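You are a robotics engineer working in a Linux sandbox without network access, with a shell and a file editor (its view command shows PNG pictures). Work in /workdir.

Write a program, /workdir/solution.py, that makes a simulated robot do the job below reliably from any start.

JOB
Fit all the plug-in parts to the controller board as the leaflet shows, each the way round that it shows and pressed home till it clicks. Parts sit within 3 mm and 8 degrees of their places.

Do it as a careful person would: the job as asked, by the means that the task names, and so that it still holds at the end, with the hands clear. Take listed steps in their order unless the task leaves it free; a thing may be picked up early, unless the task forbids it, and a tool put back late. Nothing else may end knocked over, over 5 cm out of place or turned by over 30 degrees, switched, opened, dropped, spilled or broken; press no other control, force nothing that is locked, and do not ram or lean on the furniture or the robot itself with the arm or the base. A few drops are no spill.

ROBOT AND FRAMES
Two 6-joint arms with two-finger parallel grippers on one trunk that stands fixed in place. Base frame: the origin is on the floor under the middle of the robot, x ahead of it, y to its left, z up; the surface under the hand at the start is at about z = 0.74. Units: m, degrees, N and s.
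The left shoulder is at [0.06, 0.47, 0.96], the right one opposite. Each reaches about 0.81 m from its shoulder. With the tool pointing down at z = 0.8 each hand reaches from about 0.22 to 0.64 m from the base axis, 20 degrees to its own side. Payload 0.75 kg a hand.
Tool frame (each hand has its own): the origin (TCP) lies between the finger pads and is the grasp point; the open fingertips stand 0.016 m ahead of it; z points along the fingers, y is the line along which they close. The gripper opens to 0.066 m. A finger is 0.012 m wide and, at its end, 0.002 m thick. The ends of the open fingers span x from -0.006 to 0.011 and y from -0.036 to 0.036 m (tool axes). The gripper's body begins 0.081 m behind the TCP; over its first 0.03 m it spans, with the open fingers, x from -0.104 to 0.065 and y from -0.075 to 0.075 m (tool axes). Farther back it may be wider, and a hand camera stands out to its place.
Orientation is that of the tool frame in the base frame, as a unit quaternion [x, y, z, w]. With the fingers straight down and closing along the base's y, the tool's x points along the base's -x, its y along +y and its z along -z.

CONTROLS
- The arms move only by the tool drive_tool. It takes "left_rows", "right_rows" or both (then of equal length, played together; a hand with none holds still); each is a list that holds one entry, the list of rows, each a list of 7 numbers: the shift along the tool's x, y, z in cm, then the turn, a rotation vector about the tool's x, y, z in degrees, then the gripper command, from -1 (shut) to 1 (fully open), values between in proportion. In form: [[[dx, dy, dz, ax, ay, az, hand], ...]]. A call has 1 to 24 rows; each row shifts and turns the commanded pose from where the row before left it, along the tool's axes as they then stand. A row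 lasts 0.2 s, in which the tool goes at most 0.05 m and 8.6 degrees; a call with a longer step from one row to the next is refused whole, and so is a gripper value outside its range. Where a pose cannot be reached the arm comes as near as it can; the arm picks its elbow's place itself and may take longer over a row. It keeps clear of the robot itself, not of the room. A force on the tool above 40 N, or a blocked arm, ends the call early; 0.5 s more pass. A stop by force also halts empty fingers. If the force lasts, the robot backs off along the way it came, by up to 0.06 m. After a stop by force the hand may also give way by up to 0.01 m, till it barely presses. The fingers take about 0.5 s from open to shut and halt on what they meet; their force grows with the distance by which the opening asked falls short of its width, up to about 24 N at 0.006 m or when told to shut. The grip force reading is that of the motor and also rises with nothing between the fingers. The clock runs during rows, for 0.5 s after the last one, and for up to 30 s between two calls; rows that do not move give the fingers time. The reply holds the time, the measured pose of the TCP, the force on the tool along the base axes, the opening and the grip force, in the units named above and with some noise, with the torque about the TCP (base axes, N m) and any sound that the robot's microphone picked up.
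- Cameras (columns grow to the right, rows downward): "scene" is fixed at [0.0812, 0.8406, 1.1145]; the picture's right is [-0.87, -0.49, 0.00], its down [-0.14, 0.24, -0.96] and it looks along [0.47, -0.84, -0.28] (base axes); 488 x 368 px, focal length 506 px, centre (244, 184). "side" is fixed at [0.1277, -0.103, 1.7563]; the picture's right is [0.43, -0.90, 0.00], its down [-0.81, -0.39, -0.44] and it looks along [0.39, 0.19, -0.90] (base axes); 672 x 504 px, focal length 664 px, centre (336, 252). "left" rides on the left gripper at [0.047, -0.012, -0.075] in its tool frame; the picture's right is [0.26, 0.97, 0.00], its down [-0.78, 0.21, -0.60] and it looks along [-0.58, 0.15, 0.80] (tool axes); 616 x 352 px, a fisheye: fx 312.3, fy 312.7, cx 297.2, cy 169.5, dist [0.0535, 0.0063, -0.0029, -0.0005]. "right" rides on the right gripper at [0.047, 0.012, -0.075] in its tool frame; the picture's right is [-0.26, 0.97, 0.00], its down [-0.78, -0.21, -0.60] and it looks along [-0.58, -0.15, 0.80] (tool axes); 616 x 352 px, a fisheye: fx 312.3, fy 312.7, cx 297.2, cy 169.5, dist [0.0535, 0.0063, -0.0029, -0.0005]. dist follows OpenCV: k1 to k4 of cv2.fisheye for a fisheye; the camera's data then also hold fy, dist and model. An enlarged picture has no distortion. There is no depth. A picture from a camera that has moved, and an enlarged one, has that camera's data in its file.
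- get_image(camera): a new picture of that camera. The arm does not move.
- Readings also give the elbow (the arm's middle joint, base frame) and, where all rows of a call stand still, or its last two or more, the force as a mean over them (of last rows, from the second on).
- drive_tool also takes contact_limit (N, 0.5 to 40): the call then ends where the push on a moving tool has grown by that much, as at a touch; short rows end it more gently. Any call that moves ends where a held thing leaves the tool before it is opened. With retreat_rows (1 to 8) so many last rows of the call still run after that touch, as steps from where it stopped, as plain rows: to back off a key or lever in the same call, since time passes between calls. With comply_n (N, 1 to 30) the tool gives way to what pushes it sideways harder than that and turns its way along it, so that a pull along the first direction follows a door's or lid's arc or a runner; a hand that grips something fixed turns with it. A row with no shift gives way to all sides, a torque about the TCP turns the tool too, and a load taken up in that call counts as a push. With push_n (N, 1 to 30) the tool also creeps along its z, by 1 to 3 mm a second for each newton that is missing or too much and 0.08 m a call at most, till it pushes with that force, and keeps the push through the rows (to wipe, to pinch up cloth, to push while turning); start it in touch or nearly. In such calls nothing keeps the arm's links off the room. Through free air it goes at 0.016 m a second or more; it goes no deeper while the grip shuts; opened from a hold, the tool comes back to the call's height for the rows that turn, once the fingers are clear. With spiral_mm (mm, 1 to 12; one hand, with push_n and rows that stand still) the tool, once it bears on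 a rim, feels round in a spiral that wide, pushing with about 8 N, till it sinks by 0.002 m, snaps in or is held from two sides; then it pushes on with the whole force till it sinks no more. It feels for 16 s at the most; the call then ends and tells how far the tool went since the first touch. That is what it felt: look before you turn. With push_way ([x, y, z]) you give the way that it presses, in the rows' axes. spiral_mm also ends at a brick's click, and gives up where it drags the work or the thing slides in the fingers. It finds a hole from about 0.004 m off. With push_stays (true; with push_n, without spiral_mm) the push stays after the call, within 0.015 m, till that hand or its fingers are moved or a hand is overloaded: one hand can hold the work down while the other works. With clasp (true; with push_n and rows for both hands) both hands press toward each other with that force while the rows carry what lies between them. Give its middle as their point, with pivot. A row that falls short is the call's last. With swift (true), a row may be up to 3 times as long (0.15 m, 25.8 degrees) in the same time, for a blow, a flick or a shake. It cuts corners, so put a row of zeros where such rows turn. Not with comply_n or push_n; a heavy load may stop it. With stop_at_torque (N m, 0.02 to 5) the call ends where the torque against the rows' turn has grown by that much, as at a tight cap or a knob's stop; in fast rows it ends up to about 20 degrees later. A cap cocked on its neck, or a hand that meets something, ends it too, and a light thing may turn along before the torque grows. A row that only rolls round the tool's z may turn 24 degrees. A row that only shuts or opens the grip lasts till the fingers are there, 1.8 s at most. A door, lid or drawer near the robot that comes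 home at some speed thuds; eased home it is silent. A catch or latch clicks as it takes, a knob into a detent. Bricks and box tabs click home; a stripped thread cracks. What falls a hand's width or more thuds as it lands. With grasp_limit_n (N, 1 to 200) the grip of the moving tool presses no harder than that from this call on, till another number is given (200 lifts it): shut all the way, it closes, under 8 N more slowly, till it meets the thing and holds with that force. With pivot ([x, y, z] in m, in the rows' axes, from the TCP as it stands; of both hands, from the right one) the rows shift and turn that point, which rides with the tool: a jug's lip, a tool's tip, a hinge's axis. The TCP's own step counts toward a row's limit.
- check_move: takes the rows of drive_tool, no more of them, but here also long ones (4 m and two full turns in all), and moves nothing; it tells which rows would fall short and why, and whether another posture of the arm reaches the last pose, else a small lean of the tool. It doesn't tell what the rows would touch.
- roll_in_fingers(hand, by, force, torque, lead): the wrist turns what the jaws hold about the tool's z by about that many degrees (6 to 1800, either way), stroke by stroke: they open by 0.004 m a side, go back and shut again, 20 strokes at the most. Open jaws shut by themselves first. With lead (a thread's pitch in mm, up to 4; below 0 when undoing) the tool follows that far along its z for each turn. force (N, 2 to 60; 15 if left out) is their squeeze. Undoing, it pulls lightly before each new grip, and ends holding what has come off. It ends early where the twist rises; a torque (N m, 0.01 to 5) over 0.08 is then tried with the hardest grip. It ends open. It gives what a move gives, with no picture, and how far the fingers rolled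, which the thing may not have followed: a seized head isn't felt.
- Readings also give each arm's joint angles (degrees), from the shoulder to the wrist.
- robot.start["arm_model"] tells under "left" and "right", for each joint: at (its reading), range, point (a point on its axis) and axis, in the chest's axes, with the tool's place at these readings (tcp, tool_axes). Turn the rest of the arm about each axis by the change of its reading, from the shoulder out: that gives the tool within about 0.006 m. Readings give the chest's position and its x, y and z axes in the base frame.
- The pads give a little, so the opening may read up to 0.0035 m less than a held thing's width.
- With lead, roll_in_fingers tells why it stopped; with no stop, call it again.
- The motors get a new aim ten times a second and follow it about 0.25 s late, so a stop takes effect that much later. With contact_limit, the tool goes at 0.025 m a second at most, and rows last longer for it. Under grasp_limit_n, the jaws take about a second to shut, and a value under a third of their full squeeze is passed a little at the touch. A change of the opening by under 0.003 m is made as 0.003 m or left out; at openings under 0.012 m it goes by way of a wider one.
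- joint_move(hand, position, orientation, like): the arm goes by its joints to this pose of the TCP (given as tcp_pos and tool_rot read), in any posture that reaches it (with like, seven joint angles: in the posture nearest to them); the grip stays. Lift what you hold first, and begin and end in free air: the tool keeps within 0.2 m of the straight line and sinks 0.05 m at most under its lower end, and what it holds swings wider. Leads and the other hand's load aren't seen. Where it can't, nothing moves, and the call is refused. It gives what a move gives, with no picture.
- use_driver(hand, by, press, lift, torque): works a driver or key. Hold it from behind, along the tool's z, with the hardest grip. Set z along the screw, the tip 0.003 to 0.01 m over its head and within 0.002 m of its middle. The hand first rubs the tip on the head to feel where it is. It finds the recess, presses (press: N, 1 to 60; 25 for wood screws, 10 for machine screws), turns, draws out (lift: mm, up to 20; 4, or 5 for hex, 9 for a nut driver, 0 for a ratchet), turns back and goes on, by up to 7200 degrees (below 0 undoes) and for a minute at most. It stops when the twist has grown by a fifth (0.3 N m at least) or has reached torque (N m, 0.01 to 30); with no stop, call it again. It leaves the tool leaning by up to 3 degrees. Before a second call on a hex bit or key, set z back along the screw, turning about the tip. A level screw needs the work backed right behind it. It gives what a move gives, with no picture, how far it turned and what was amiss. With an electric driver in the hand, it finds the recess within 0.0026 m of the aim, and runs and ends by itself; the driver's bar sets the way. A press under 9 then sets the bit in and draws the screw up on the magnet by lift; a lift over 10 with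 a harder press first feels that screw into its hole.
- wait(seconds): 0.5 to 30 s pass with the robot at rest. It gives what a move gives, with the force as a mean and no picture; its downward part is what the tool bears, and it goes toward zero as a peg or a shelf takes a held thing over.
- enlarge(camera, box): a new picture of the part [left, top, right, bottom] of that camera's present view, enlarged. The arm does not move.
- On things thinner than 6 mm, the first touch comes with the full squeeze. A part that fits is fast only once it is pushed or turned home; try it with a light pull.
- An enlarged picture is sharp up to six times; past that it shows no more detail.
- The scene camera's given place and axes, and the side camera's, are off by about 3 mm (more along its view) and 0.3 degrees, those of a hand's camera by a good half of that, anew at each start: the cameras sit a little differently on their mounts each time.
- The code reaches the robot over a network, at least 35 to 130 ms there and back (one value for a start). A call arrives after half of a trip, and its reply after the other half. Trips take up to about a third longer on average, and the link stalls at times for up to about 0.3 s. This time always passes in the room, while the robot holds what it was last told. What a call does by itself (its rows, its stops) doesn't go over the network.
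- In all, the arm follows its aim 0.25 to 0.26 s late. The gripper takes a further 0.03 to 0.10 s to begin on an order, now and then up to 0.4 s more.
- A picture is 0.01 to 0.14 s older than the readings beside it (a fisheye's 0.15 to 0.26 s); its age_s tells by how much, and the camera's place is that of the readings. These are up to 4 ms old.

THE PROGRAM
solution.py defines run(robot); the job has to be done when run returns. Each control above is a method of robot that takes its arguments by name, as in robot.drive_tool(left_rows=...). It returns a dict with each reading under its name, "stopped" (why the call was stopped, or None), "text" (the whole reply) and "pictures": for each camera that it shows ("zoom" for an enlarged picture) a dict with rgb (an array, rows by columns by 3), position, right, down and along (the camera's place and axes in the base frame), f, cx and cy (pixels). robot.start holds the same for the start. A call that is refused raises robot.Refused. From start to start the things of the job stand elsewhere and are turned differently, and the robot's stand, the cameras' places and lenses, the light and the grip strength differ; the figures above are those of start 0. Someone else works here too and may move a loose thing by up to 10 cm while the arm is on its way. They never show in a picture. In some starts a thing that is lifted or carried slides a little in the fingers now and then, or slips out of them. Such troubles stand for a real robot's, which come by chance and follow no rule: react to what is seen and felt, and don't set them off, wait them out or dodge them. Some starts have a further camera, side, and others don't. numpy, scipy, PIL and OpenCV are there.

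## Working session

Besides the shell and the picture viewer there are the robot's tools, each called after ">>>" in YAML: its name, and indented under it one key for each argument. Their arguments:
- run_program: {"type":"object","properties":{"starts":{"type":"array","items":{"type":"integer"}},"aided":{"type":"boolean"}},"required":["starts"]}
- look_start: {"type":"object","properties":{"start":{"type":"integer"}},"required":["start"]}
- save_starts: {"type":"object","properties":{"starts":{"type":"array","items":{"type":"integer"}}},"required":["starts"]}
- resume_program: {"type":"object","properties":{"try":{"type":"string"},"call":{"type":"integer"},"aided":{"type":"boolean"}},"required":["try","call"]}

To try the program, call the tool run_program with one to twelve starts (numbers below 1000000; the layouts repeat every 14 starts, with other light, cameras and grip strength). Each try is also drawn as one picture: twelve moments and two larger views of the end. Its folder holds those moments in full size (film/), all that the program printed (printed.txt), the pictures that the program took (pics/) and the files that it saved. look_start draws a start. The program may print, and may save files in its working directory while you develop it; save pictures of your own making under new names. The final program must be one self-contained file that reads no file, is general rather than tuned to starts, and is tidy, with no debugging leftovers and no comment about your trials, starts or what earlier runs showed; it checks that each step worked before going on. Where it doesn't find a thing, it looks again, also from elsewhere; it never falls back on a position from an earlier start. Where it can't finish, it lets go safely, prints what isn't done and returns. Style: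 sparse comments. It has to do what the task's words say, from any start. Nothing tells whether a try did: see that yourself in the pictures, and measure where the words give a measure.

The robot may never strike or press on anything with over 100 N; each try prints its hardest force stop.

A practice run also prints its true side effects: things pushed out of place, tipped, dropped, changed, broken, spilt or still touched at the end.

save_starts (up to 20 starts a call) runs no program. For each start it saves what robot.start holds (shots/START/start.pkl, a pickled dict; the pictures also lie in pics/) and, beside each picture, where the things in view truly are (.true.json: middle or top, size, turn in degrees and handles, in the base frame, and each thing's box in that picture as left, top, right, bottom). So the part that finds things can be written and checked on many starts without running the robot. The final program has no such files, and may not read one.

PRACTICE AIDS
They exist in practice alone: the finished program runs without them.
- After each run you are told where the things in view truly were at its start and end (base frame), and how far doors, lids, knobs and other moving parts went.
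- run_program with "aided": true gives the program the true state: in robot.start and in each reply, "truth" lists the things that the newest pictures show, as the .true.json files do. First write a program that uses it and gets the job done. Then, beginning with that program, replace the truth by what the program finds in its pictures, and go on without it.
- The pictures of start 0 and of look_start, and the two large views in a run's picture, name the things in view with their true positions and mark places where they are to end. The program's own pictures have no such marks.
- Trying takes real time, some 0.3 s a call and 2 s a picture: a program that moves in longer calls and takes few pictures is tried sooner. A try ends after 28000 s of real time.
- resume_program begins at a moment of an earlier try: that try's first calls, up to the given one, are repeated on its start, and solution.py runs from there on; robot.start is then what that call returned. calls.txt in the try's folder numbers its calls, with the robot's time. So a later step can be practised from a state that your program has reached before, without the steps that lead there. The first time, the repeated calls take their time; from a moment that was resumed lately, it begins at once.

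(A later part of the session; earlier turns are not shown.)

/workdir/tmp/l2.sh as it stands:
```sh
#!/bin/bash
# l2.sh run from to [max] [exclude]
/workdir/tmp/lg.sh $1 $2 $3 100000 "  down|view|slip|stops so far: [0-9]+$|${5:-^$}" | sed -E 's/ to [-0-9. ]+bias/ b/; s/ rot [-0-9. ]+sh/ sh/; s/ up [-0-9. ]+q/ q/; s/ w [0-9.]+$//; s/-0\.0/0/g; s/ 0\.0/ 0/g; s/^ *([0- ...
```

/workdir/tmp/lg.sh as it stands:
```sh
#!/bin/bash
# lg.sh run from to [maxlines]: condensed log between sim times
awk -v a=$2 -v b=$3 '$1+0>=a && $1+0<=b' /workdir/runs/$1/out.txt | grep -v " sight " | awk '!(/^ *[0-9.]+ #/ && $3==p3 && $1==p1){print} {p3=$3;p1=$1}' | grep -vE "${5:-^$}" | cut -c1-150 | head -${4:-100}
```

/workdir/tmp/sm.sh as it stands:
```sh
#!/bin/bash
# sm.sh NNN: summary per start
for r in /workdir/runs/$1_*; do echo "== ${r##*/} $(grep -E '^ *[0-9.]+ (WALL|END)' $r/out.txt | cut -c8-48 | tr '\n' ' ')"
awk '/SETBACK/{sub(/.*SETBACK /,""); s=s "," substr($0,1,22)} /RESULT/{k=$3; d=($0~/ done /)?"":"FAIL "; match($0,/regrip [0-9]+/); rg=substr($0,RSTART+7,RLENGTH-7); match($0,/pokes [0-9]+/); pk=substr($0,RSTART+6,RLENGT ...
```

>>> run_program:
  starts: [350,352,354,355,356,357,358,359,361,362]

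```text
start 350: the program ran to its end; ended at 2759 s after 1592 calls; force stops 0; side effects: none; picture: runs/040_start350/film.png
truly, at the start (base frame, m): controller board middle [0.559, 0.03, 0.772], turned -90.0 degrees; red driver module middle [0.631, 0.382, 0.759], turned 159.0 degrees; heat sink middle [0.547, 0.268, 0.76], turned 129.0 degrees; green terminal plug middle [0.445, 0.16, 0.758], turned -56.0 degrees; purple driver module middle [0.617, 0.273, 0.759], turned 42.0 degrees; heat sink middle [0.673, 0.327, 0.76], turned 122.0 degrees; green terminal plug middle [0.424, 0.044, 0.758], turned 131.0 degrees; blue driver module middle [0.513, 0.221, 0.759], turned -23.0 degrees; heat sink middle [0.611, 0.216, 0.76], turned 135.0 degrees; green terminal plug middle [0.442, 0.112, 0.758], turned 76.0 degrees; yellow driver module middle [0.673, 0.24, 0.759], turned 44.0 degrees; heat sink middle [0.643, 0.169, 0.76], turned -150.0 degrees; green terminal plug middle [0.428, 0.276, 0.758], turned -90.0 degrees; teal processor module middle [0.614, -0.166, 0.759], turned 124.0 degrees; white regulator module middle [0.646, -0.303, 0.761], turned -125.0 degrees; orange relay middle [0.509, -0.191, 0.76], turned 132.0 degrees
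truly, at the end (base frame, m): controller board middle [0.53, 0.015, 0.772], turned -89.0 degrees; red driver module middle [0.534, 0.095, 0.784], turned -88.0 degrees; heat sink middle [0.532, 0.095, 0.797], turned 91.0 degrees; green terminal plug middle [0.583, 0.017, 0.788], turned 91.0 degrees; purple driver module middle [0.536, 0.055, 0.784], turned -88.0 degrees; heat sink middle [0.536, -0.025, 0.797], turned 91.0 degrees; green terminal plug middle [0.581, 0.097, 0.788], turned 92.0 degrees; blue driver module middle [0.536, 0.015, 0.784], turned -88.0 degrees; heat sink middle [0.534, 0.015, 0.797], turned 92.0 degrees; green terminal plug middle [0.584, -0.023, 0.788], turned -89.0 degrees; yellow driver module middle [0.538, -0.025, 0.784], turned -88.0 degrees; heat sink middle [0.534, 0.055, 0.797], turned -89.0 degrees; green terminal plug middle [0.582, 0.057, 0.788], turned 92.0 degrees; teal processor module middle [0.486, 0.081, 0.784], turned -89.0 degrees; white regulator module middle [0.487, 0.016, 0.786], turned -88.0 degrees; orange relay middle [0.49, -0.07, 0.793], turned 92.0 degrees

start 352: the program ran to its end; ended at 2692 s after 1478 calls; force stops 3, the hardest at 43 N; side effects: none; picture: runs/040_start352/film.png
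truly, at the start (base frame, m): controller board middle [0.559, 0.03, 0.772], turned -90.0 degrees; red driver module middle [0.536, 0.391, 0.759], turned 33.0 degrees; heat sink middle [0.701, 0.425, 0.748], turned 73.0 degrees; green terminal plug middle [0.484, 0.172, 0.758], turned -130.0 degrees; purple driver module middle [0.573, 0.339, 0.759], turned -144.0 degrees; heat sink middle [0.683, 0.356, 0.76], turned 47.0 degrees; green terminal plug middle [0.421, 0.046, 0.758], turned -1.0 degrees; blue driver module middle [0.632, 0.245, 0.759], turned -90.0 degrees; heat sink middle [0.509, 0.253, 0.76], turned -48.0 degrees; green terminal plug middle [0.422, 0.371, 0.758], turned 154.0 degrees; yellow driver module middle [0.68, 0.097, 0.759], turned -88.0 degrees; heat sink middle [0.653, 0.209, 0.76], turned -132.0 degrees; green terminal plug middle [0.426, 0.111, 0.758], turned -74.0 degrees; teal processor module middle [0.617, -0.141, 0.759], turned 60.0 degrees; white regulator module middle [0.594, -0.243, 0.761], turned -59.0 degrees; orange relay middle [0.68, -0.132, 0.76], turned 105.0 degrees
truly, at the end (base frame, m): controller board middle [0.533, 0.041, 0.772], turned -90.0 degrees; red driver module middle [0.539, 0.121, 0.784], turned -90.0 degrees; heat sink middle [0.537, 0.0, 0.797], turned -90.0 degrees; green terminal plug middle [0.586, 0.001, 0.788], turned 89.0 degrees; purple driver module middle [0.539, 0.081, 0.784], turned -90.0 degrees; heat sink middle [0.537, 0.081, 0.797], turned 90.0 degrees; green terminal plug middle [0.586, 0.081, 0.788], turned -90.0 degrees; blue driver module middle [0.539, 0.041, 0.784], turned -90.0 degrees; heat sink middle [0.537, 0.041, 0.797], turned 90.0 degrees; green terminal plug middle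 [0.586, 0.041, 0.788], turned 90.0 degrees; yellow driver module middle [0.539, 0.001, 0.784], turned -91.0 degrees; heat sink middle [0.537, 0.121, 0.797], turned -91.0 degrees; green terminal plug middle [0.586, 0.121, 0.788], turned 90.0 degrees; teal processor module middle [0.49, 0.108, 0.784], turned -90.0 degrees; white regulator module middle [0.49, 0.043, 0.786], turned -90.0 degrees; orange relay middle [0.49, -0.043, 0.793], turned -90.0 degrees

start 354: the program ran to its end; ended at 3533 s after 1955 calls; force stops 3, the hardest at 45 N; side effects: none; picture: runs/040_start354/film.png
truly, at the start (base frame, m): controller board middle [0.576, 0.007, 0.772], turned -176.0 degrees; red driver module middle [0.64, 0.38, 0.759], turned 158.0 degrees; heat sink middle [0.594, 0.297, 0.76], turned 157.0 degrees; green terminal plug middle [0.448, 0.317, 0.758], turned 68.0 degrees; purple driver module middle [0.52, 0.34, 0.759], turned -111.0 degrees; heat sink middle [0.546, 0.255, 0.76], turned -127.0 degrees; green terminal plug middle [0.438, 0.148, 0.758], turned 22.0 degrees; blue driver module middle [0.637, 0.22, 0.759], turned 26.0 degrees; heat sink middle [0.515, 0.232, 0.76], turned 167.0 degrees; green terminal plug middle [0.482, 0.18, 0.758], turned 71.0 degrees; yellow driver module middle [0.674, 0.149, 0.759], turned -16.0 degrees; heat sink middle [0.613, 0.174, 0.76], turned -108.0 degrees; green terminal plug middle [0.437, -0.121, 0.758], turned -148.0 degrees; teal processor module middle [0.606, -0.141, 0.759], turned 18.0 degrees; white regulator module middle [0.52, -0.26, 0.761], turned 121.0 degrees; orange relay middle [0.526, -0.13, 0.76], turned 158.0 degrees
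truly, at the end (base frame, m): controller board middle [0.544, -0.017, 0.772], turned -176.0 degrees; red driver module middle [0.625, -0.016, 0.784], turned -175.0 degrees; heat sink middle [0.545, -0.021, 0.797], turned 4.0 degrees; green terminal plug middle [0.628, -0.063, 0.788], turned 5.0 degrees; purple driver module middle [0.585, -0.019, 0.784], turned -176.0 degrees; heat sink middle [0.584, -0.017, 0.797], turned -175.0 degrees; green terminal plug middle [0.588, -0.066, 0.788], turned 4.0 degrees; blue driver module middle [0.545, -0.023, 0.784], turned -176.0 degrees; heat sink middle [0.624, -0.014, 0.797], turned -174.0 degrees; green terminal plug middle [0.548, -0.069, 0.788], turned -175.0 degrees; yellow driver module middle [0.505, -0.026, 0.784], turned -175.0 degrees; heat sink middle [0.505, -0.023, 0.797], turned -175.0 degrees; green terminal plug middle [0.509, -0.073, 0.788], turned -176.0 degrees; teal processor module middle [0.452, 0.13, 0.759], turned 64.0 degrees; white regulator module middle [0.543, 0.027, 0.786], turned -175.0 degrees; orange relay middle [0.457, 0.02, 0.793], turned -176.0 degrees
Not done: processor (it does not go in)

start 355: the program ran to its end; ended at 2086 s after 1156 calls; force stops 0; side effects: none; picture: runs/040_start355/film.png
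truly, at the start (base frame, m): controller board middle [0.522, 0.015, 0.772], turned 18.0 degrees; red driver module middle [0.635, 0.303, 0.759], turned 133.0 degrees; heat sink middle [0.561, 0.414, 0.747], turned -174.0 degrees; green terminal plug middle [0.431, 0.16, 0.758], turned 122.0 degrees; purple driver module middle [0.533, 0.307, 0.759], turned 165.0 degrees; heat sink middle [0.572, 0.275, 0.76], turned -54.0 degrees; green terminal plug middle [0.477, 0.374, 0.758], turned -8.0 degrees; blue driver module middle [0.669, 0.208, 0.759], turned -5.0 degrees; heat sink middle [0.601, 0.164, 0.76], turned -84.0 degrees; green terminal plug middle [0.424, 0.339, 0.758], turned -106.0 degrees; yellow driver module middle [0.555, 0.181, 0.759], turned -110.0 degrees; heat sink middle [0.511, 0.192, 0.76], turned 19.0 degrees; green terminal plug middle [0.431, 0.197, 0.758], turned 145.0 degrees; teal processor module middle [0.671, -0.142, 0.759], turned -39.0 degrees; white regulator module middle [0.551, -0.268, 0.761], turned 70.0 degrees; orange relay middle [0.554, -0.178, 0.76], turned 92.0 degrees
truly, at the end (base frame, m): controller board middle [0.506, 0.033, 0.772], turned 16.0 degrees; red driver module middle [0.427, 0.017, 0.784], turned 17.0 degrees; heat sink middle [0.505, 0.037, 0.797], turned 16.0 degrees; green terminal plug middle [0.491, 0.084, 0.788], turned 16.0 degrees; purple driver module middle [0.466, 0.028, 0.784], turned 16.0 degrees; heat sink middle [0.466, 0.026, 0.797], turned -165.0 degrees; green terminal plug middle [0.415, 0.062, 0.788], turned 16.0 degrees; blue driver module middle [0.504, 0.039, 0.784], turned 16.0 degrees; heat sink middle [0.543, 0.048, 0.797], turned -164.0 degrees; green terminal plug middle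 [0.53, 0.095, 0.788], turned 16.0 degrees; yellow driver module middle [0.543, 0.05, 0.784], turned 16.0 degrees; heat sink middle [0.428, 0.015, 0.797], turned -164.0 degrees; green terminal plug middle [0.453, 0.073, 0.788], turned 16.0 degrees; teal processor module middle [0.454, -0.026, 0.785], turned 16.0 degrees; white regulator module middle [0.516, -0.009, 0.786], turned 16.0 degrees; orange relay middle [0.598, 0.016, 0.793], turned -163.0 degrees

start 356: the program ran to its end; ended at 2428 s after 1347 calls; force stops 0; side effects: none; picture: runs/040_start356/film.png
truly, at the start (base frame, m): controller board middle [0.503, 0.009, 0.772], turned 148.0 degrees; red driver module middle [0.565, 0.285, 0.759], turned -152.0 degrees; heat sink middle [0.561, 0.385, 0.76], turned 134.0 degrees; green terminal plug middle [0.475, 0.186, 0.758], turned -64.0 degrees; purple driver module middle [0.625, 0.265, 0.759], turned -104.0 degrees; heat sink middle [0.668, 0.425, 0.747], turned 105.0 degrees; green terminal plug middle [0.44, 0.255, 0.758], turned 68.0 degrees; blue driver module middle [0.529, 0.179, 0.759], turned -136.0 degrees; heat sink middle [0.59, 0.181, 0.76], turned 61.0 degrees; green terminal plug middle [0.493, 0.33, 0.758], turned -166.0 degrees; yellow driver module middle [0.516, 0.228, 0.759], turned -115.0 degrees; heat sink middle [0.676, 0.254, 0.76], turned -147.0 degrees; green terminal plug middle [0.389, 0.363, 0.751], turned 80.0 degrees; teal processor module middle [0.671, -0.152, 0.759], turned -177.0 degrees; white regulator module middle [0.532, -0.21, 0.761], turned 21.0 degrees; orange relay middle [0.557, -0.152, 0.76], turned 57.0 degrees
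truly, at the end (base frame, m): controller board middle [0.503, 0.009, 0.772], turned 148.0 degrees; red driver module middle [0.568, -0.038, 0.784], turned 148.0 degrees; heat sink middle [0.501, 0.006, 0.797], turned -32.0 degrees; green terminal plug middle [0.475, -0.036, 0.788], turned -33.0 degrees; purple driver module middle [0.534, -0.017, 0.784], turned 149.0 degrees; heat sink middle [0.467, 0.027, 0.797], turned 149.0 degrees; green terminal plug middle [0.509, -0.057, 0.788], turned -32.0 degrees; blue driver module middle [0.5, 0.004, 0.784], turned 148.0 degrees; heat sink middle [0.535, -0.015, 0.797], turned -32.0 degrees; green terminal plug middle [0.543, -0.078, 0.788], turned -32.0 degrees; yellow driver module middle [0.466, 0.026, 0.784], turned 148.0 degrees; heat sink middle [0.569, -0.036, 0.797], turned 149.0 degrees; green terminal plug middle [0.441, -0.014, 0.788], turned 148.0 degrees; teal processor module middle [0.582, 0.01, 0.784], turned 148.0 degrees; white regulator module middle [0.527, 0.044, 0.787], turned 148.0 degrees; orange relay middle [0.455, 0.09, 0.793], turned 149.0 degrees

start 357: the program ran to its end; ended at 2848 s after 1523 calls; force stops 0; side effects: none; picture: runs/040_start357/film.png
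truly, at the start (base frame, m): controller board middle [0.559, 0.03, 0.772], turned -90.0 degrees; red driver module middle [0.658, 0.39, 0.759], turned 28.0 degrees; heat sink middle [0.593, 0.383, 0.76], turned -84.0 degrees; green terminal plug middle [0.422, 0.42, 0.75], turned -179.0 degrees; purple driver module middle [0.518, 0.274, 0.759], turned -160.0 degrees; heat sink middle [0.545, 0.348, 0.76], turned 107.0 degrees; green terminal plug middle [0.45, 0.336, 0.758], turned 109.0 degrees; blue driver module middle [0.612, 0.253, 0.759], turned 22.0 degrees; heat sink middle [0.559, 0.218, 0.76], turned -162.0 degrees; green terminal plug middle [0.423, 0.281, 0.758], turned -30.0 degrees; yellow driver module middle [0.632, 0.19, 0.759], turned -90.0 degrees; heat sink middle [0.68, 0.141, 0.76], turned -48.0 degrees; green terminal plug middle [0.447, 0.045, 0.758], turned -31.0 degrees; teal processor module middle [0.621, -0.177, 0.759], turned 83.0 degrees; white regulator module middle [0.623, -0.376, 0.749], turned 44.0 degrees; orange relay middle [0.672, 0.108, 0.76], turned -173.0 degrees
truly, at the end (base frame, m): controller board middle [0.523, 0.015, 0.772], turned -89.0 degrees; red driver module middle [0.528, 0.095, 0.784], turned -89.0 degrees; heat sink middle [0.526, 0.095, 0.797], turned -90.0 degrees; green terminal plug middle [0.577, -0.024, 0.788], turned -89.0 degrees; purple driver module middle [0.529, 0.055, 0.784], turned -89.0 degrees; heat sink middle [0.527, 0.015, 0.797], turned -88.0 degrees; green terminal plug middle [0.576, 0.016, 0.788], turned 91.0 degrees; blue driver module middle [0.529, 0.015, 0.784], turned -90.0 degrees; heat sink middle [0.527, 0.055, 0.797], turned -90.0 degrees; green terminal plug middle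 [0.576, 0.056, 0.788], turned 90.0 degrees; yellow driver module middle [0.53, -0.025, 0.784], turned -89.0 degrees; heat sink middle [0.528, -0.025, 0.797], turned 91.0 degrees; green terminal plug middle [0.575, 0.096, 0.788], turned -89.0 degrees; teal processor module middle [0.479, 0.081, 0.784], turned -89.0 degrees; white regulator module middle [0.48, 0.017, 0.786], turned -90.0 degrees; orange relay middle [0.672, 0.107, 0.76], turned -173.0 degrees
Not done: relay (no way to take it)

start 358: the program ran to its end; ended at 2860 s after 1636 calls; force stops 0; side effects: none; picture: runs/040_start358/film.png
truly, at the start (base frame, m): controller board middle [0.537, 0.021, 0.772], turned 133.0 degrees; red driver module middle [0.732, 0.369, 0.747], turned -10.0 degrees; heat sink middle [0.602, 0.295, 0.76], turned -86.0 degrees; green terminal plug middle [0.436, 0.315, 0.758], turned -56.0 degrees; purple driver module middle [0.706, 0.283, 0.751], turned -5.0 degrees; heat sink middle [0.603, 0.379, 0.76], turned -92.0 degrees; green terminal plug middle [0.393, 0.399, 0.746], turned -141.0 degrees; blue driver module middle [0.632, 0.245, 0.759], turned -90.0 degrees; heat sink middle [0.531, 0.247, 0.76], turned -6.0 degrees; green terminal plug middle [0.423, 0.208, 0.758], turned 123.0 degrees; yellow driver module middle [0.707, 0.218, 0.747], turned -26.0 degrees; heat sink middle [0.513, 0.215, 0.76], turned 1.0 degrees; green terminal plug middle [0.459, 0.389, 0.758], turned 169.0 degrees; teal processor module middle [0.649, -0.163, 0.759], turned -61.0 degrees; white regulator module middle [0.596, -0.227, 0.761], turned 136.0 degrees; orange relay middle [0.554, -0.157, 0.76], turned 6.0 degrees
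truly, at the end (base frame, m): controller board middle [0.523, 0.019, 0.772], turned 135.0 degrees; red driver module middle [0.575, -0.042, 0.784], turned 135.0 degrees; heat sink middle [0.492, 0.044, 0.797], turned -44.0 degrees; green terminal plug middle [0.457, 0.01, 0.788], turned -44.0 degrees; purple driver module middle [0.547, -0.014, 0.784], turned 135.0 degrees; heat sink middle [0.52, 0.016, 0.797], turned -44.0 degrees; green terminal plug middle [0.542, -0.075, 0.788], turned -45.0 degrees; blue driver module middle [0.518, 0.015, 0.784], turned 135.0 degrees; heat sink middle [0.548, -0.012, 0.797], turned -44.0 degrees; green terminal plug middle [0.485, -0.019, 0.788], turned -45.0 degrees; yellow driver module middle [0.49, 0.043, 0.784], turned 135.0 degrees; heat sink middle [0.576, -0.041, 0.797], turned -45.0 degrees; green terminal plug middle [0.514, -0.047, 0.788], turned -45.0 degrees; teal processor module middle [0.6, 0.002, 0.784], turned 135.0 degrees; white regulator module middle [0.554, 0.048, 0.787], turned 134.0 degrees; orange relay middle [0.493, 0.109, 0.793], turned 136.0 degrees

start 359: the program ran to its end; ended at 2633 s after 1479 calls; force stops 0; side effects: none; picture: runs/040_start359/film.png
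truly, at the start (base frame, m): controller board middle [0.576, 0.049, 0.772], turned -178.0 degrees; red driver module middle [0.575, 0.305, 0.759], turned 111.0 degrees; heat sink middle [0.666, 0.384, 0.76], turned 178.0 degrees; green terminal plug middle [0.466, 0.27, 0.758], turned 155.0 degrees; purple driver module middle [0.626, 0.376, 0.759], turned 102.0 degrees; heat sink middle [0.514, 0.256, 0.76], turned -130.0 degrees; green terminal plug middle [0.348, 0.356, 0.746], turned -147.0 degrees; blue driver module middle [0.586, -0.084, 0.759], turned -174.0 degrees; heat sink middle [0.649, 0.192, 0.76], turned -1.0 degrees; green terminal plug middle [0.425, 0.238, 0.758], turned -165.0 degrees; yellow driver module middle [0.602, 0.176, 0.759], turned 73.0 degrees; heat sink middle [0.606, 0.239, 0.76], turned -170.0 degrees; green terminal plug middle [0.435, 0.319, 0.758], turned 171.0 degrees; teal processor module middle [0.559, -0.151, 0.759], turned 6.0 degrees; white regulator module middle [0.721, -0.211, 0.749], turned 171.0 degrees; orange relay middle [0.502, -0.12, 0.76], turned 133.0 degrees
truly, at the end (base frame, m): controller board middle [0.537, 0.061, 0.772], turned -174.0 degrees; red driver module middle [0.617, 0.064, 0.784], turned -174.0 degrees; heat sink middle [0.617, 0.066, 0.797], turned -174.0 degrees; green terminal plug middle [0.582, 0.012, 0.788], turned 7.0 degrees; purple driver module middle [0.577, 0.059, 0.784], turned -173.0 degrees; heat sink middle [0.497, 0.053, 0.797], turned 6.0 degrees; green terminal plug middle [0.622, 0.017, 0.788], turned 7.0 degrees; blue driver module middle [0.537, 0.055, 0.784], turned -174.0 degrees; heat sink middle [0.537, 0.057, 0.797], turned 6.0 degrees; green terminal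 plug middle [0.503, 0.004, 0.788], turned 6.0 degrees; yellow driver module middle [0.497, 0.051, 0.784], turned -174.0 degrees; heat sink middle [0.577, 0.061, 0.797], turned -174.0 degrees; green terminal plug middle [0.542, 0.008, 0.788], turned 6.0 degrees; teal processor module middle [0.598, 0.111, 0.784], turned -174.0 degrees; white regulator module middle [0.534, 0.104, 0.786], turned -174.0 degrees; orange relay middle [0.448, 0.095, 0.793], turned -175.0 degrees

start 361: the program ran to its end; ended at 2501 s after 1497 calls; force stops 0; side effects: none; picture: runs/040_start361/film.png
truly, at the start (base frame, m): controller board middle [0.577, 0.017, 0.772], turned 3.0 degrees; red driver module middle [0.727, 0.352, 0.747], turned -16.0 degrees; heat sink middle [0.693, 0.409, 0.748], turned -93.0 degrees; green terminal plug middle [0.491, 0.256, 0.758], turned -160.0 degrees; purple driver module middle [0.575, 0.396, 0.759], turned 28.0 degrees; heat sink middle [0.507, 0.306, 0.76], turned -167.0 degrees; green terminal plug middle [0.393, 0.388, 0.746], turned 0.0 degrees; blue driver module middle [0.59, 0.205, 0.759], turned -87.0 degrees; heat sink middle [0.515, 0.21, 0.76], turned 54.0 degrees; green terminal plug middle [0.495, 0.157, 0.758], turned 111.0 degrees; yellow driver module middle [0.607, 0.16, 0.759], turned 171.0 degrees; heat sink middle [0.669, 0.166, 0.76], turned -151.0 degrees; green terminal plug middle [0.432, 0.004, 0.758], turned 11.0 degrees; teal processor module middle [0.675, -0.169, 0.759], turned -81.0 degrees; white regulator module middle [0.54, -0.27, 0.761], turned -104.0 degrees; orange relay middle [0.615, -0.09, 0.76], turned 169.0 degrees
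truly, at the end (base frame, m): controller board middle [0.541, 0.029, 0.772], turned 6.0 degrees; red driver module middle [0.461, 0.026, 0.784], turned 6.0 degrees; heat sink middle [0.461, 0.024, 0.797], turned -173.0 degrees; green terminal plug middle [0.456, 0.073, 0.788], turned 6.0 degrees; purple driver module middle [0.5, 0.03, 0.784], turned 6.0 degrees; heat sink middle [0.501, 0.028, 0.797], turned -174.0 degrees; green terminal plug middle [0.575, 0.085, 0.788], turned -174.0 degrees; blue driver module middle [0.54, 0.034, 0.784], turned 7.0 degrees; heat sink middle [0.54, 0.032, 0.797], turned -174.0 degrees; green terminal plug middle [0.496, 0.077, 0.788], turned 6.0 degrees; yellow driver module middle [0.277, 0.022, 0.747], turned -135.0 degrees; heat sink middle [0.669, 0.166, 0.76], turned -151.0 degrees; green terminal plug middle [0.535, 0.081, 0.788], turned 6.0 degrees; teal processor module middle [0.479, -0.021, 0.784], turned 6.0 degrees; white regulator module middle [0.543, -0.014, 0.786], turned 6.0 degrees; orange relay middle [0.629, -0.006, 0.793], turned -173.0 degrees
Not done: yellow driver (dev: not found)
Not done: heat sink (not begun)

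start 362: the program ran to its end; ended at 2572 s after 1411 calls; force stops 0; side effects: none; picture: runs/040_start362/film.png
truly, at the start (base frame, m): controller board middle [0.55, -0.009, 0.772], turned 173.0 degrees; red driver module middle [0.708, 0.264, 0.747], turned -51.0 degrees; heat sink middle [0.52, 0.299, 0.76], turned 27.0 degrees; green terminal plug middle [0.446, 0.301, 0.758], turned -97.0 degrees; purple driver module middle [0.527, 0.361, 0.759], turned -22.0 degrees; heat sink middle [0.602, 0.286, 0.76], turned 84.0 degrees; green terminal plug middle [0.265, 0.347, 0.746], turned 0.0 degrees; blue driver module middle [0.515, 0.122, 0.759], turned -16.0 degrees; heat sink middle [0.579, 0.229, 0.76], turned -101.0 degrees; green terminal plug middle [0.441, 0.116, 0.758], turned 106.0 degrees; yellow driver module middle [0.589, 0.141, 0.759], turned 167.0 degrees; heat sink middle [0.528, 0.186, 0.76], turned 105.0 degrees; green terminal plug middle [0.45, 0.154, 0.758], turned 164.0 degrees; teal processor module middle [0.52, -0.162, 0.759], turned 28.0 degrees; white regulator module middle [0.722, -0.269, 0.749], turned -160.0 degrees; orange relay middle [0.58, -0.172, 0.76], turned -177.0 degrees
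truly, at the end (base frame, m): controller board middle [0.515, -0.026, 0.772], turned 172.0 degrees; red driver module middle [0.788, 0.323, 0.747], turned -51.0 degrees; heat sink middle [0.519, 0.299, 0.76], turned 27.0 degrees; green terminal plug middle [0.508, -0.079, 0.788], turned -7.0 degrees; purple driver module middle [0.554, -0.037, 0.784], turned 172.0 degrees; heat sink middle [0.475, -0.025, 0.797], turned 173.0 degrees; green terminal plug middle [0.468, -0.073, 0.788], turned -7.0 degrees; blue driver module middle [0.514, -0.032, 0.784], turned 172.0 degrees; heat sink middle [0.514, -0.03, 0.797], turned 172.0 degrees; green terminal plug middle [0.587, -0.089, 0.788], turned 173.0 degrees; yellow driver module middle [0.474, -0.027, 0.784], turned 172.0 degrees; heat sink middle [0.554, -0.035, 0.797], turned 172.0 degrees; green terminal plug middle [0.548, -0.084, 0.788], turned -8.0 degrees; teal processor module middle [0.587, 0.008, 0.785], turned 172.0 degrees; white regulator module middle [0.523, 0.016, 0.786], turned 173.0 degrees; orange relay middle [0.437, 0.028, 0.793], turned -9.0 degrees
Not done: red driver (no way to take it)
Not done: heat sink (not begun)
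```

```bash
cd /workdir
tmp/sm.sh 040 260
```

```text
== 040_start350 END cpu 283.44 MB 298 WALL 4580 {'joint_move': (2, 3), 'drive_t 
0:71 1:70 2:85 3:126r1 4:70 5:81 6:273r1 7:71 8:145r1 9:81 10:597r3p1 11:134p1 12:116 13:111 14:77 15:137p1 16:153r1 17:75 
== 040_start352 END cpu 270.42 MB 312 WALL 4737 {'joint_move': (5, 5), 'drive_t 
0:73 1:81 2:120p1 3:195p1 4:85 5:123 6:89 7:211r1 8:388r1 9:77 10:187r1p1 11:155p1 12:122 13:73 14:149r1 15:111p1 16:89 17:82 
== 040_start354 END cpu 345.12 MB 310 WALL 5644 {'joint_move': (6, 7), 'drive_t 
0:153r1 1:115p1 2:158r1 3:151r1 4:177r1 5:110p1 6:112 7:92 
  8@2378 FAIL nc 884s r2 p3,it did not come up as ,the left hand does not,it does not go in
9:96 10:117p1 
  11@2775 184s r0 p0,the other hand did not
12:117 13:139r1 14:119 15:129 16:68 17:74 
== 040_start355 END cpu 210.25 MB 300 WALL 3897 {'joint_move': (3, 4), 'drive_t 
0:75 1:69 
  2@498 160s r0 p0,it is no longer there
3:75 4:96 5:74 6:128 7:83 8:74 9:73 
  10@1325 220s r0 p1,the fingers did not cl
11:159p1 12:127 13:64 14:67 15:80 16:185r1 17:73 
== 040_start356 END cpu 234.03 MB 288 WALL 4152 {'joint_move': (2, 2), 'drive_t 
0:115p1 1:84 2:79 3:98 4:121 5:191 6:77 7:88 8:152r1 9:78 
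  10@1599 335s r0 p0,the other hand did not,it did not come up as 
11:104 12:122 13:141r1 14:152r1 15:152r1 16:81 17:70 
== 040_start357 END cpu 335.95 MB 298 WALL 4530 {'joint_move': (2, 3), 'drive_t 
0:85 1:118p1 2:94 
  3@823 165s r0 p1,the fingers did not cl
4:81 5:79 6:183r1 7:202r1 8:148r1 9:163 
  10@1893 211s r0 p1,it is no longer there,it is no longer there
11:154p1 
  12@2259 FAIL nc 210s r0 p0,no way to take it,no way to take it,no way to take it,no way to take it,no way to take it,no way to take it
13:144r1 14:91 15:79 
  16@2755 180s r0 p0,the right hand does no
17:87 
== 040_start358 END cpu 292.15 MB 287 WALL 4829 {'joint_move': (2, 4), 'drive_t 
0:213r1 1:137 
  2@1076 198s r1 p0,the fingers did not cl
3:164p1 4:108 5:72 6:105 7:79 8:154r1 9:70 
  10@1990 156s r0 p0,the other hand did not
11:116 12:113 13:131r1 14:112 15:132r1 16:129r1 17:129 
== 040_start359 END cpu 256.97 MB 297 WALL 4691 {'joint_move': (3, 4), 'drive_t 
0:243p1 1:84 2:114 
  3@974 293s r0 p1,the left arm was stopp,FELL466.955.5,the fingers did not cl
4:106 5:82 6:160 7:67 8:184r1p1 9:149 10:130p1 11:135 12:118 13:151r1 14:75 15:78 16:79 17:92 
== 040_start361 END cpu 252.82 MB 298 WALL 4009 {'joint_move': (2, 4), 'drive_t 
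0:136 1:72 2:75 
  3@1014 FAIL nc 397s r1 p0,dev: not found
4:88 5:67 6:144r1 8:107 9:64 10:121 11:124p1 12:202p1 13:65 14:86 15:124 16:163r1 17:81 
== 040_start362 END cpu 299.85 MB 286 WALL 3619 {'joint_move': (3, 5), 'drive_t 
  0@421 FAIL nc 208s r0 p0,no way to take it,no way to take it,no way to take it,no way to take it,no way to take it,no way to take it
1:115r1 2:179r1p1 3:83 5:149 6:137r1 7:81 8:208r1p1 9:218 10:160p1 11:105 12:120 13:121 14:152r1 15:143r1 16:101 17:66 
```

```bash
cd /workdir && tmp/l2.sh 040_start362 150 425 50 "sight|survey"; echo; tmp/l2.sh 040_start357 2045 2260 24 "sight|survey"; echo; tmp/l2.sh 040_start361 615 1015 70 "sight|survey|step"
```

```text
172 shift -36.0 -16.0 0 706.98 free -36.0 -16.0 0 706.98 now 735.83 735.83 away 0 0 0
172 pull right -3.94 -36.0 -16.0 0 w 21.00 tilt 8.00 at 84.0 49.6 25.5 lever 0.22
187 haul -0.1 -0.3 0 lead 3.3 0.7 1.5 0.7 0.8 0 F 20.9 11.9 0.9 off 1.9 4.0 0.1 -0.8 0.8 0
188 haul -0.2 -0.3 0 lead 3.4 0.7 1.6 0.7 1.5 0.1 F 18.7 7.5 0.1 off 2.0 4.1 0.1 -0.8 0.8 0
189 haul -0.4 -0.4 0 lead 3.5 0.6 1.7 0.7 2.1 0.2 F 24.4 13.8 0.5 off 2.0 4.0 0 -0.8 0.8 0
190 haul -3.0 -2.4 0 lead 3.6 0.6 1.7 0.8 2.7 0.2 F 26.4 14.6 -0.6 off 0.1 1.9 -0.4 -0.4 0.1 0
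192 haul -5.5 -3.9 0 lead 3.6 0.6 1.8 1.0 2.9 0.2 F 25.4 15.2 -0.4 off 0 2.5 -0.5 -0.2 -0.1 0.1
193 haul -8.9 -6.0 0 lead 3.7 0.4 2.1 1.1 2.7 0.1 F 28.3 15.1 -1.2 off -1.0 1.7 -0.8 -0.1 -0.1 0.2
194 haul -12.0 -8.2 0 lead 3.8 0.4 2.2 1.2 2.6 0 F 27.6 14.9 -0.5 off -1.5 2.4 -0.9 -0.1 0 0.2
195 haul -14.5 -9.5 0 lead 3.9 0.5 2.2 1.2 2.6 0 F 28.4 14.9 -0.1 off -1.3 3.3 -0.6 -0.1 0.2 0.2
196 haul -17.4 -11.0 0 lead 4.2 0.5 2.3 1.2 2.6 0.1 F 27.9 14.2 -0.2 off -1.7 2.9 -0.8 -0.2 0 0.2
198 haul -19.2 -11.9 0 lead 4.4 0.5 2.3 1.2 2.6 0.2 F 26.5 13.1 -1.1 off -1.1 4.1 -0.7 -0.2 0.1 0.3
199 haul -22.1 -13.4 0 lead 4.6 0.4 2.5 1.3 2.6 0.2 F 27.6 12.4 -0.3 off -1.9 3.0 -0.9 -0.1 0 0.4
200 haul -26.4 -15.4 0 lead 4.8 0.4 2.6 1.3 2.5 0.1 F 28.0 11.9 -0.3 off -2.7 1.8 -0.9 0 -0.2 0.4
201 haul -28.5 -16.2 0 lead 5.0 0.5 2.5 1.4 2.4 0 F 29.6 13.7 0.2 off -1.4 3.9 -0.8 -0.2 0 0.5
202 haul -31.7 -17.8 0 lead 5.2 0.4 2.7 1.5 2.3 -0.1 F 29.5 12.3 1.3 off -2.1 2.8 -1.0 -0.2 -0.1 0.4
204 haul -36.2 -19.2 0 lead 5.4 0.5 2.7 1.6 2.2 -0.3 F 28.0 10.7 0.9 off -2.3 1.6 -0.7 0 0 0.3
213 #19 check right 0.65 33.2 21.1 -0.1 0 0.1 -0.8
213 shift -0.9 1.9 0 706.98 free -0.9 1.9 0 706.98 now 706.98 701.33 away -35.1 -17.9 0
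213 ===== red driver cpu 10.48 MB 200
213 spot red driver 697.0 275.0 747.0 False 0.50 0.33 0.12 0.11 06 05
222 #20 gone left red driver
226 spot red driver 772.0 333.0 747.0 False 0.49 0.33 0.12 0.11 06 05
238 #22 part left red driver 0.56 0.95 400 0
238 pick left inf right inf
238 pick left inf right inf
238 pick left inf right inf
238 pick left inf right inf
238 pick left inf right inf
238 SETBACK no way to take it
257 spot red driver 775.0 337.0 747.0 False 0.43 0.33 0.12 0.11 06 05
271 #25 part left red driver 0.52 0.91 368 0
271 pick left inf right inf
271 pick left inf right inf
271 pick left inf right inf
271 pick left inf right inf
271 pick left inf right inf
271 SETBACK no way to take it
289 spot red driver 776.0 337.0 747.0 False 0.42 0.33 0.12 0.11 06 05
304 #28 part left red driver 0.55 0.94 394 0
304 pick left inf right inf
304 pick left inf right inf
304 pick left inf right inf
304 pick left inf right inf
304 pick left inf right inf
304 SETBACK no way to take it
322 spot red driver 775.0 337.0 747.0 False 0.42 0.33 0.12 0.11 06 05
336 #31 part left red driver 0.54 0.93 431 0
336 pick left inf right inf
336 pick left inf right inf

2045 !! right snap
2045 step 23 b -0.3 4.2 miss -2.7 -5.5 0.3 F -1.4 -2.0 23.0 sh 56.1
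2048 RESULT 11 blue fuse done clicked True fail 0 regrip 0 pokes 1 sim 154 wall 326
2048 ===== relay cpu 219.15 MB 298
2048 spot relay 670.0 112.0 759.0 False 0.76 0.11
2068 #193 part left relay 0.71 1.12 366 0
2068 pick left inf right inf
2068 pick left inf right inf
2068 pick left inf right inf
2068 pick left inf right inf
2068 pick left inf right inf
2068 SETBACK no way to take it
2088 spot relay 670.0 117.0 759.0 False 0.70 0.11
2103 #196 part left relay 0.69 1.09 357 0
2103 pick left inf right inf
2103 pick left inf right inf
2103 pick left inf right inf
2103 pick left inf right inf
2103 pick left inf right inf
2103 SETBACK no way to take it
2122 spot relay 671.0 117.0 759.0 False 0.71 0.11
2137 #199 part left relay 0.65 1.06 342 0
2137 pick left inf right inf
2137 pick left inf right inf

617 RESULT 2 blue driver done clicked True fail 0 regrip 0 pokes 0 sim 75 wall 121
617 ===== yellow driver cpu 53.86 MB 292
617 spot yellow driver 607.0 167.0 759.0 False 0.50 0.22 0.11
632 #60 part left yellow driver 0.64 1.05 486 0
632 pick left inf right inf
632 pick left inf right inf
632 pick left 4.7 right inf
632 grasp left 30.00 tilt 20.91 in part 20.00 q 32.5 55.8 57.4 -10.9 48.1 28.9
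646 #63 hover left 0.71 1.11 -0.2 0.3 0.2 -0.1 0.2 -0.1
655 settled 0.81 -0.2 -0.7 -0.3 0 0.1 -0.2
657 grip 30.00 28.80
660 #64 held left 0.64 0.97 115 -1.3 0.3 0.5 0.8 0.4 -0.3
660 direct left inf
660 stop 3.38 across 11.29
665 #65 held left 0.67 1.01 124 0 0 0 0.3 0.2 -0.2
669 down 1.2 0.4 0.5 0 0.1 -0.1
675 spot yellow driver 329.5 -0.6 747.9 True 0.22 0.11
691 #66 part right yellow driver 00 05 -117 0
698 spot yellow driver 621.0 -74.0 759.0 False 0.22 0.11
710 #70 part right yellow driver 0.14 0.40 5 0
716 spot yellow driver 512.0 -304.0 759.0 False 0.10 0.11 06
731 #74 part right yellow driver 07 0.27 -45 0
738 spot yellow driver 616.0 -76.0 759.0 False 0.10 07 04
752 #78 part right yellow driver 0.10 0.28 -31 0
758 spot yellow driver 669.0 -179.0 759.0 False 06 05 04
761 #82 gone right yellow driver
764 spot yellow driver 482.0 -109.0 759.0 False 05 04
768 #84 gone right yellow driver
771 spot yellow driver 536.0 -269.0 759.0 False 04
775 #86 gone right yellow driver
778 spot yellow driver 535.0 -268.0 759.0 False 03 02
781 #88 gone right yellow driver
785 spot yellow driver 667.0 -156.0 759.0 False 05 02
797 #90 part right yellow driver 0.13 0.15 -26 0
802 spot yellow driver 482.0 -109.0 759.0 False 02
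806 #94 gone right yellow driver
809 SURVEY
884 #114 strays left yellow driver
888 #115 strays left yellow driver
888 spot yellow driver 614.0 -74.0 759.0 False 0.20 0.13 0.11 05 04 04
906 #116 part right yellow driver 0.14 0.34 -19 0
912 spot yellow driver 475.0 456.0 747.0 False 0.13 0.11 05 05 05 04
922 #120 gone left yellow driver
926 spot yellow driver 512.0 -301.0 759.0 False 0.11 05 05 05 04
940 #122 part right yellow driver 0.10 0.27 -38 0
946 spot yellow driver 535.0 -269.0 759.0 False 05 05 05 04
949 #126 gone right yellow driver
952 spot yellow driver 669.0 -162.0 759.0 False 03 05 05 04
963 #128 part right yellow driver 0.16 0.24 -73 0
969 spot yellow driver 481.0 -109.0 759.0 False 03 05 04
973 #132 gone right yellow driver
976 spot yellow driver 514.0 219.0 759.0 False 03 04
985 #134 gone left yellow driver
988 spot yellow driver 535.0 -268.0 759.0 False 03
996 #136 gone right yellow driver
999 spot yellow driver 482.0 -108.0 759.0 False 02
1002 #138 gone right yellow driver
1005 SETBACK dev: not found
1014 RESULT 3 yellow driver FAILED dev: not found clicked False fail 6 regrip 1 pokes 0 sim 397 wall 561
1014 ===== heat sink cpu 105.32 MB 292
1014 spot heat sink 693.0 415.0 747.0 False 0.95 0.92 0.92 0.90 0.83 0.77
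```

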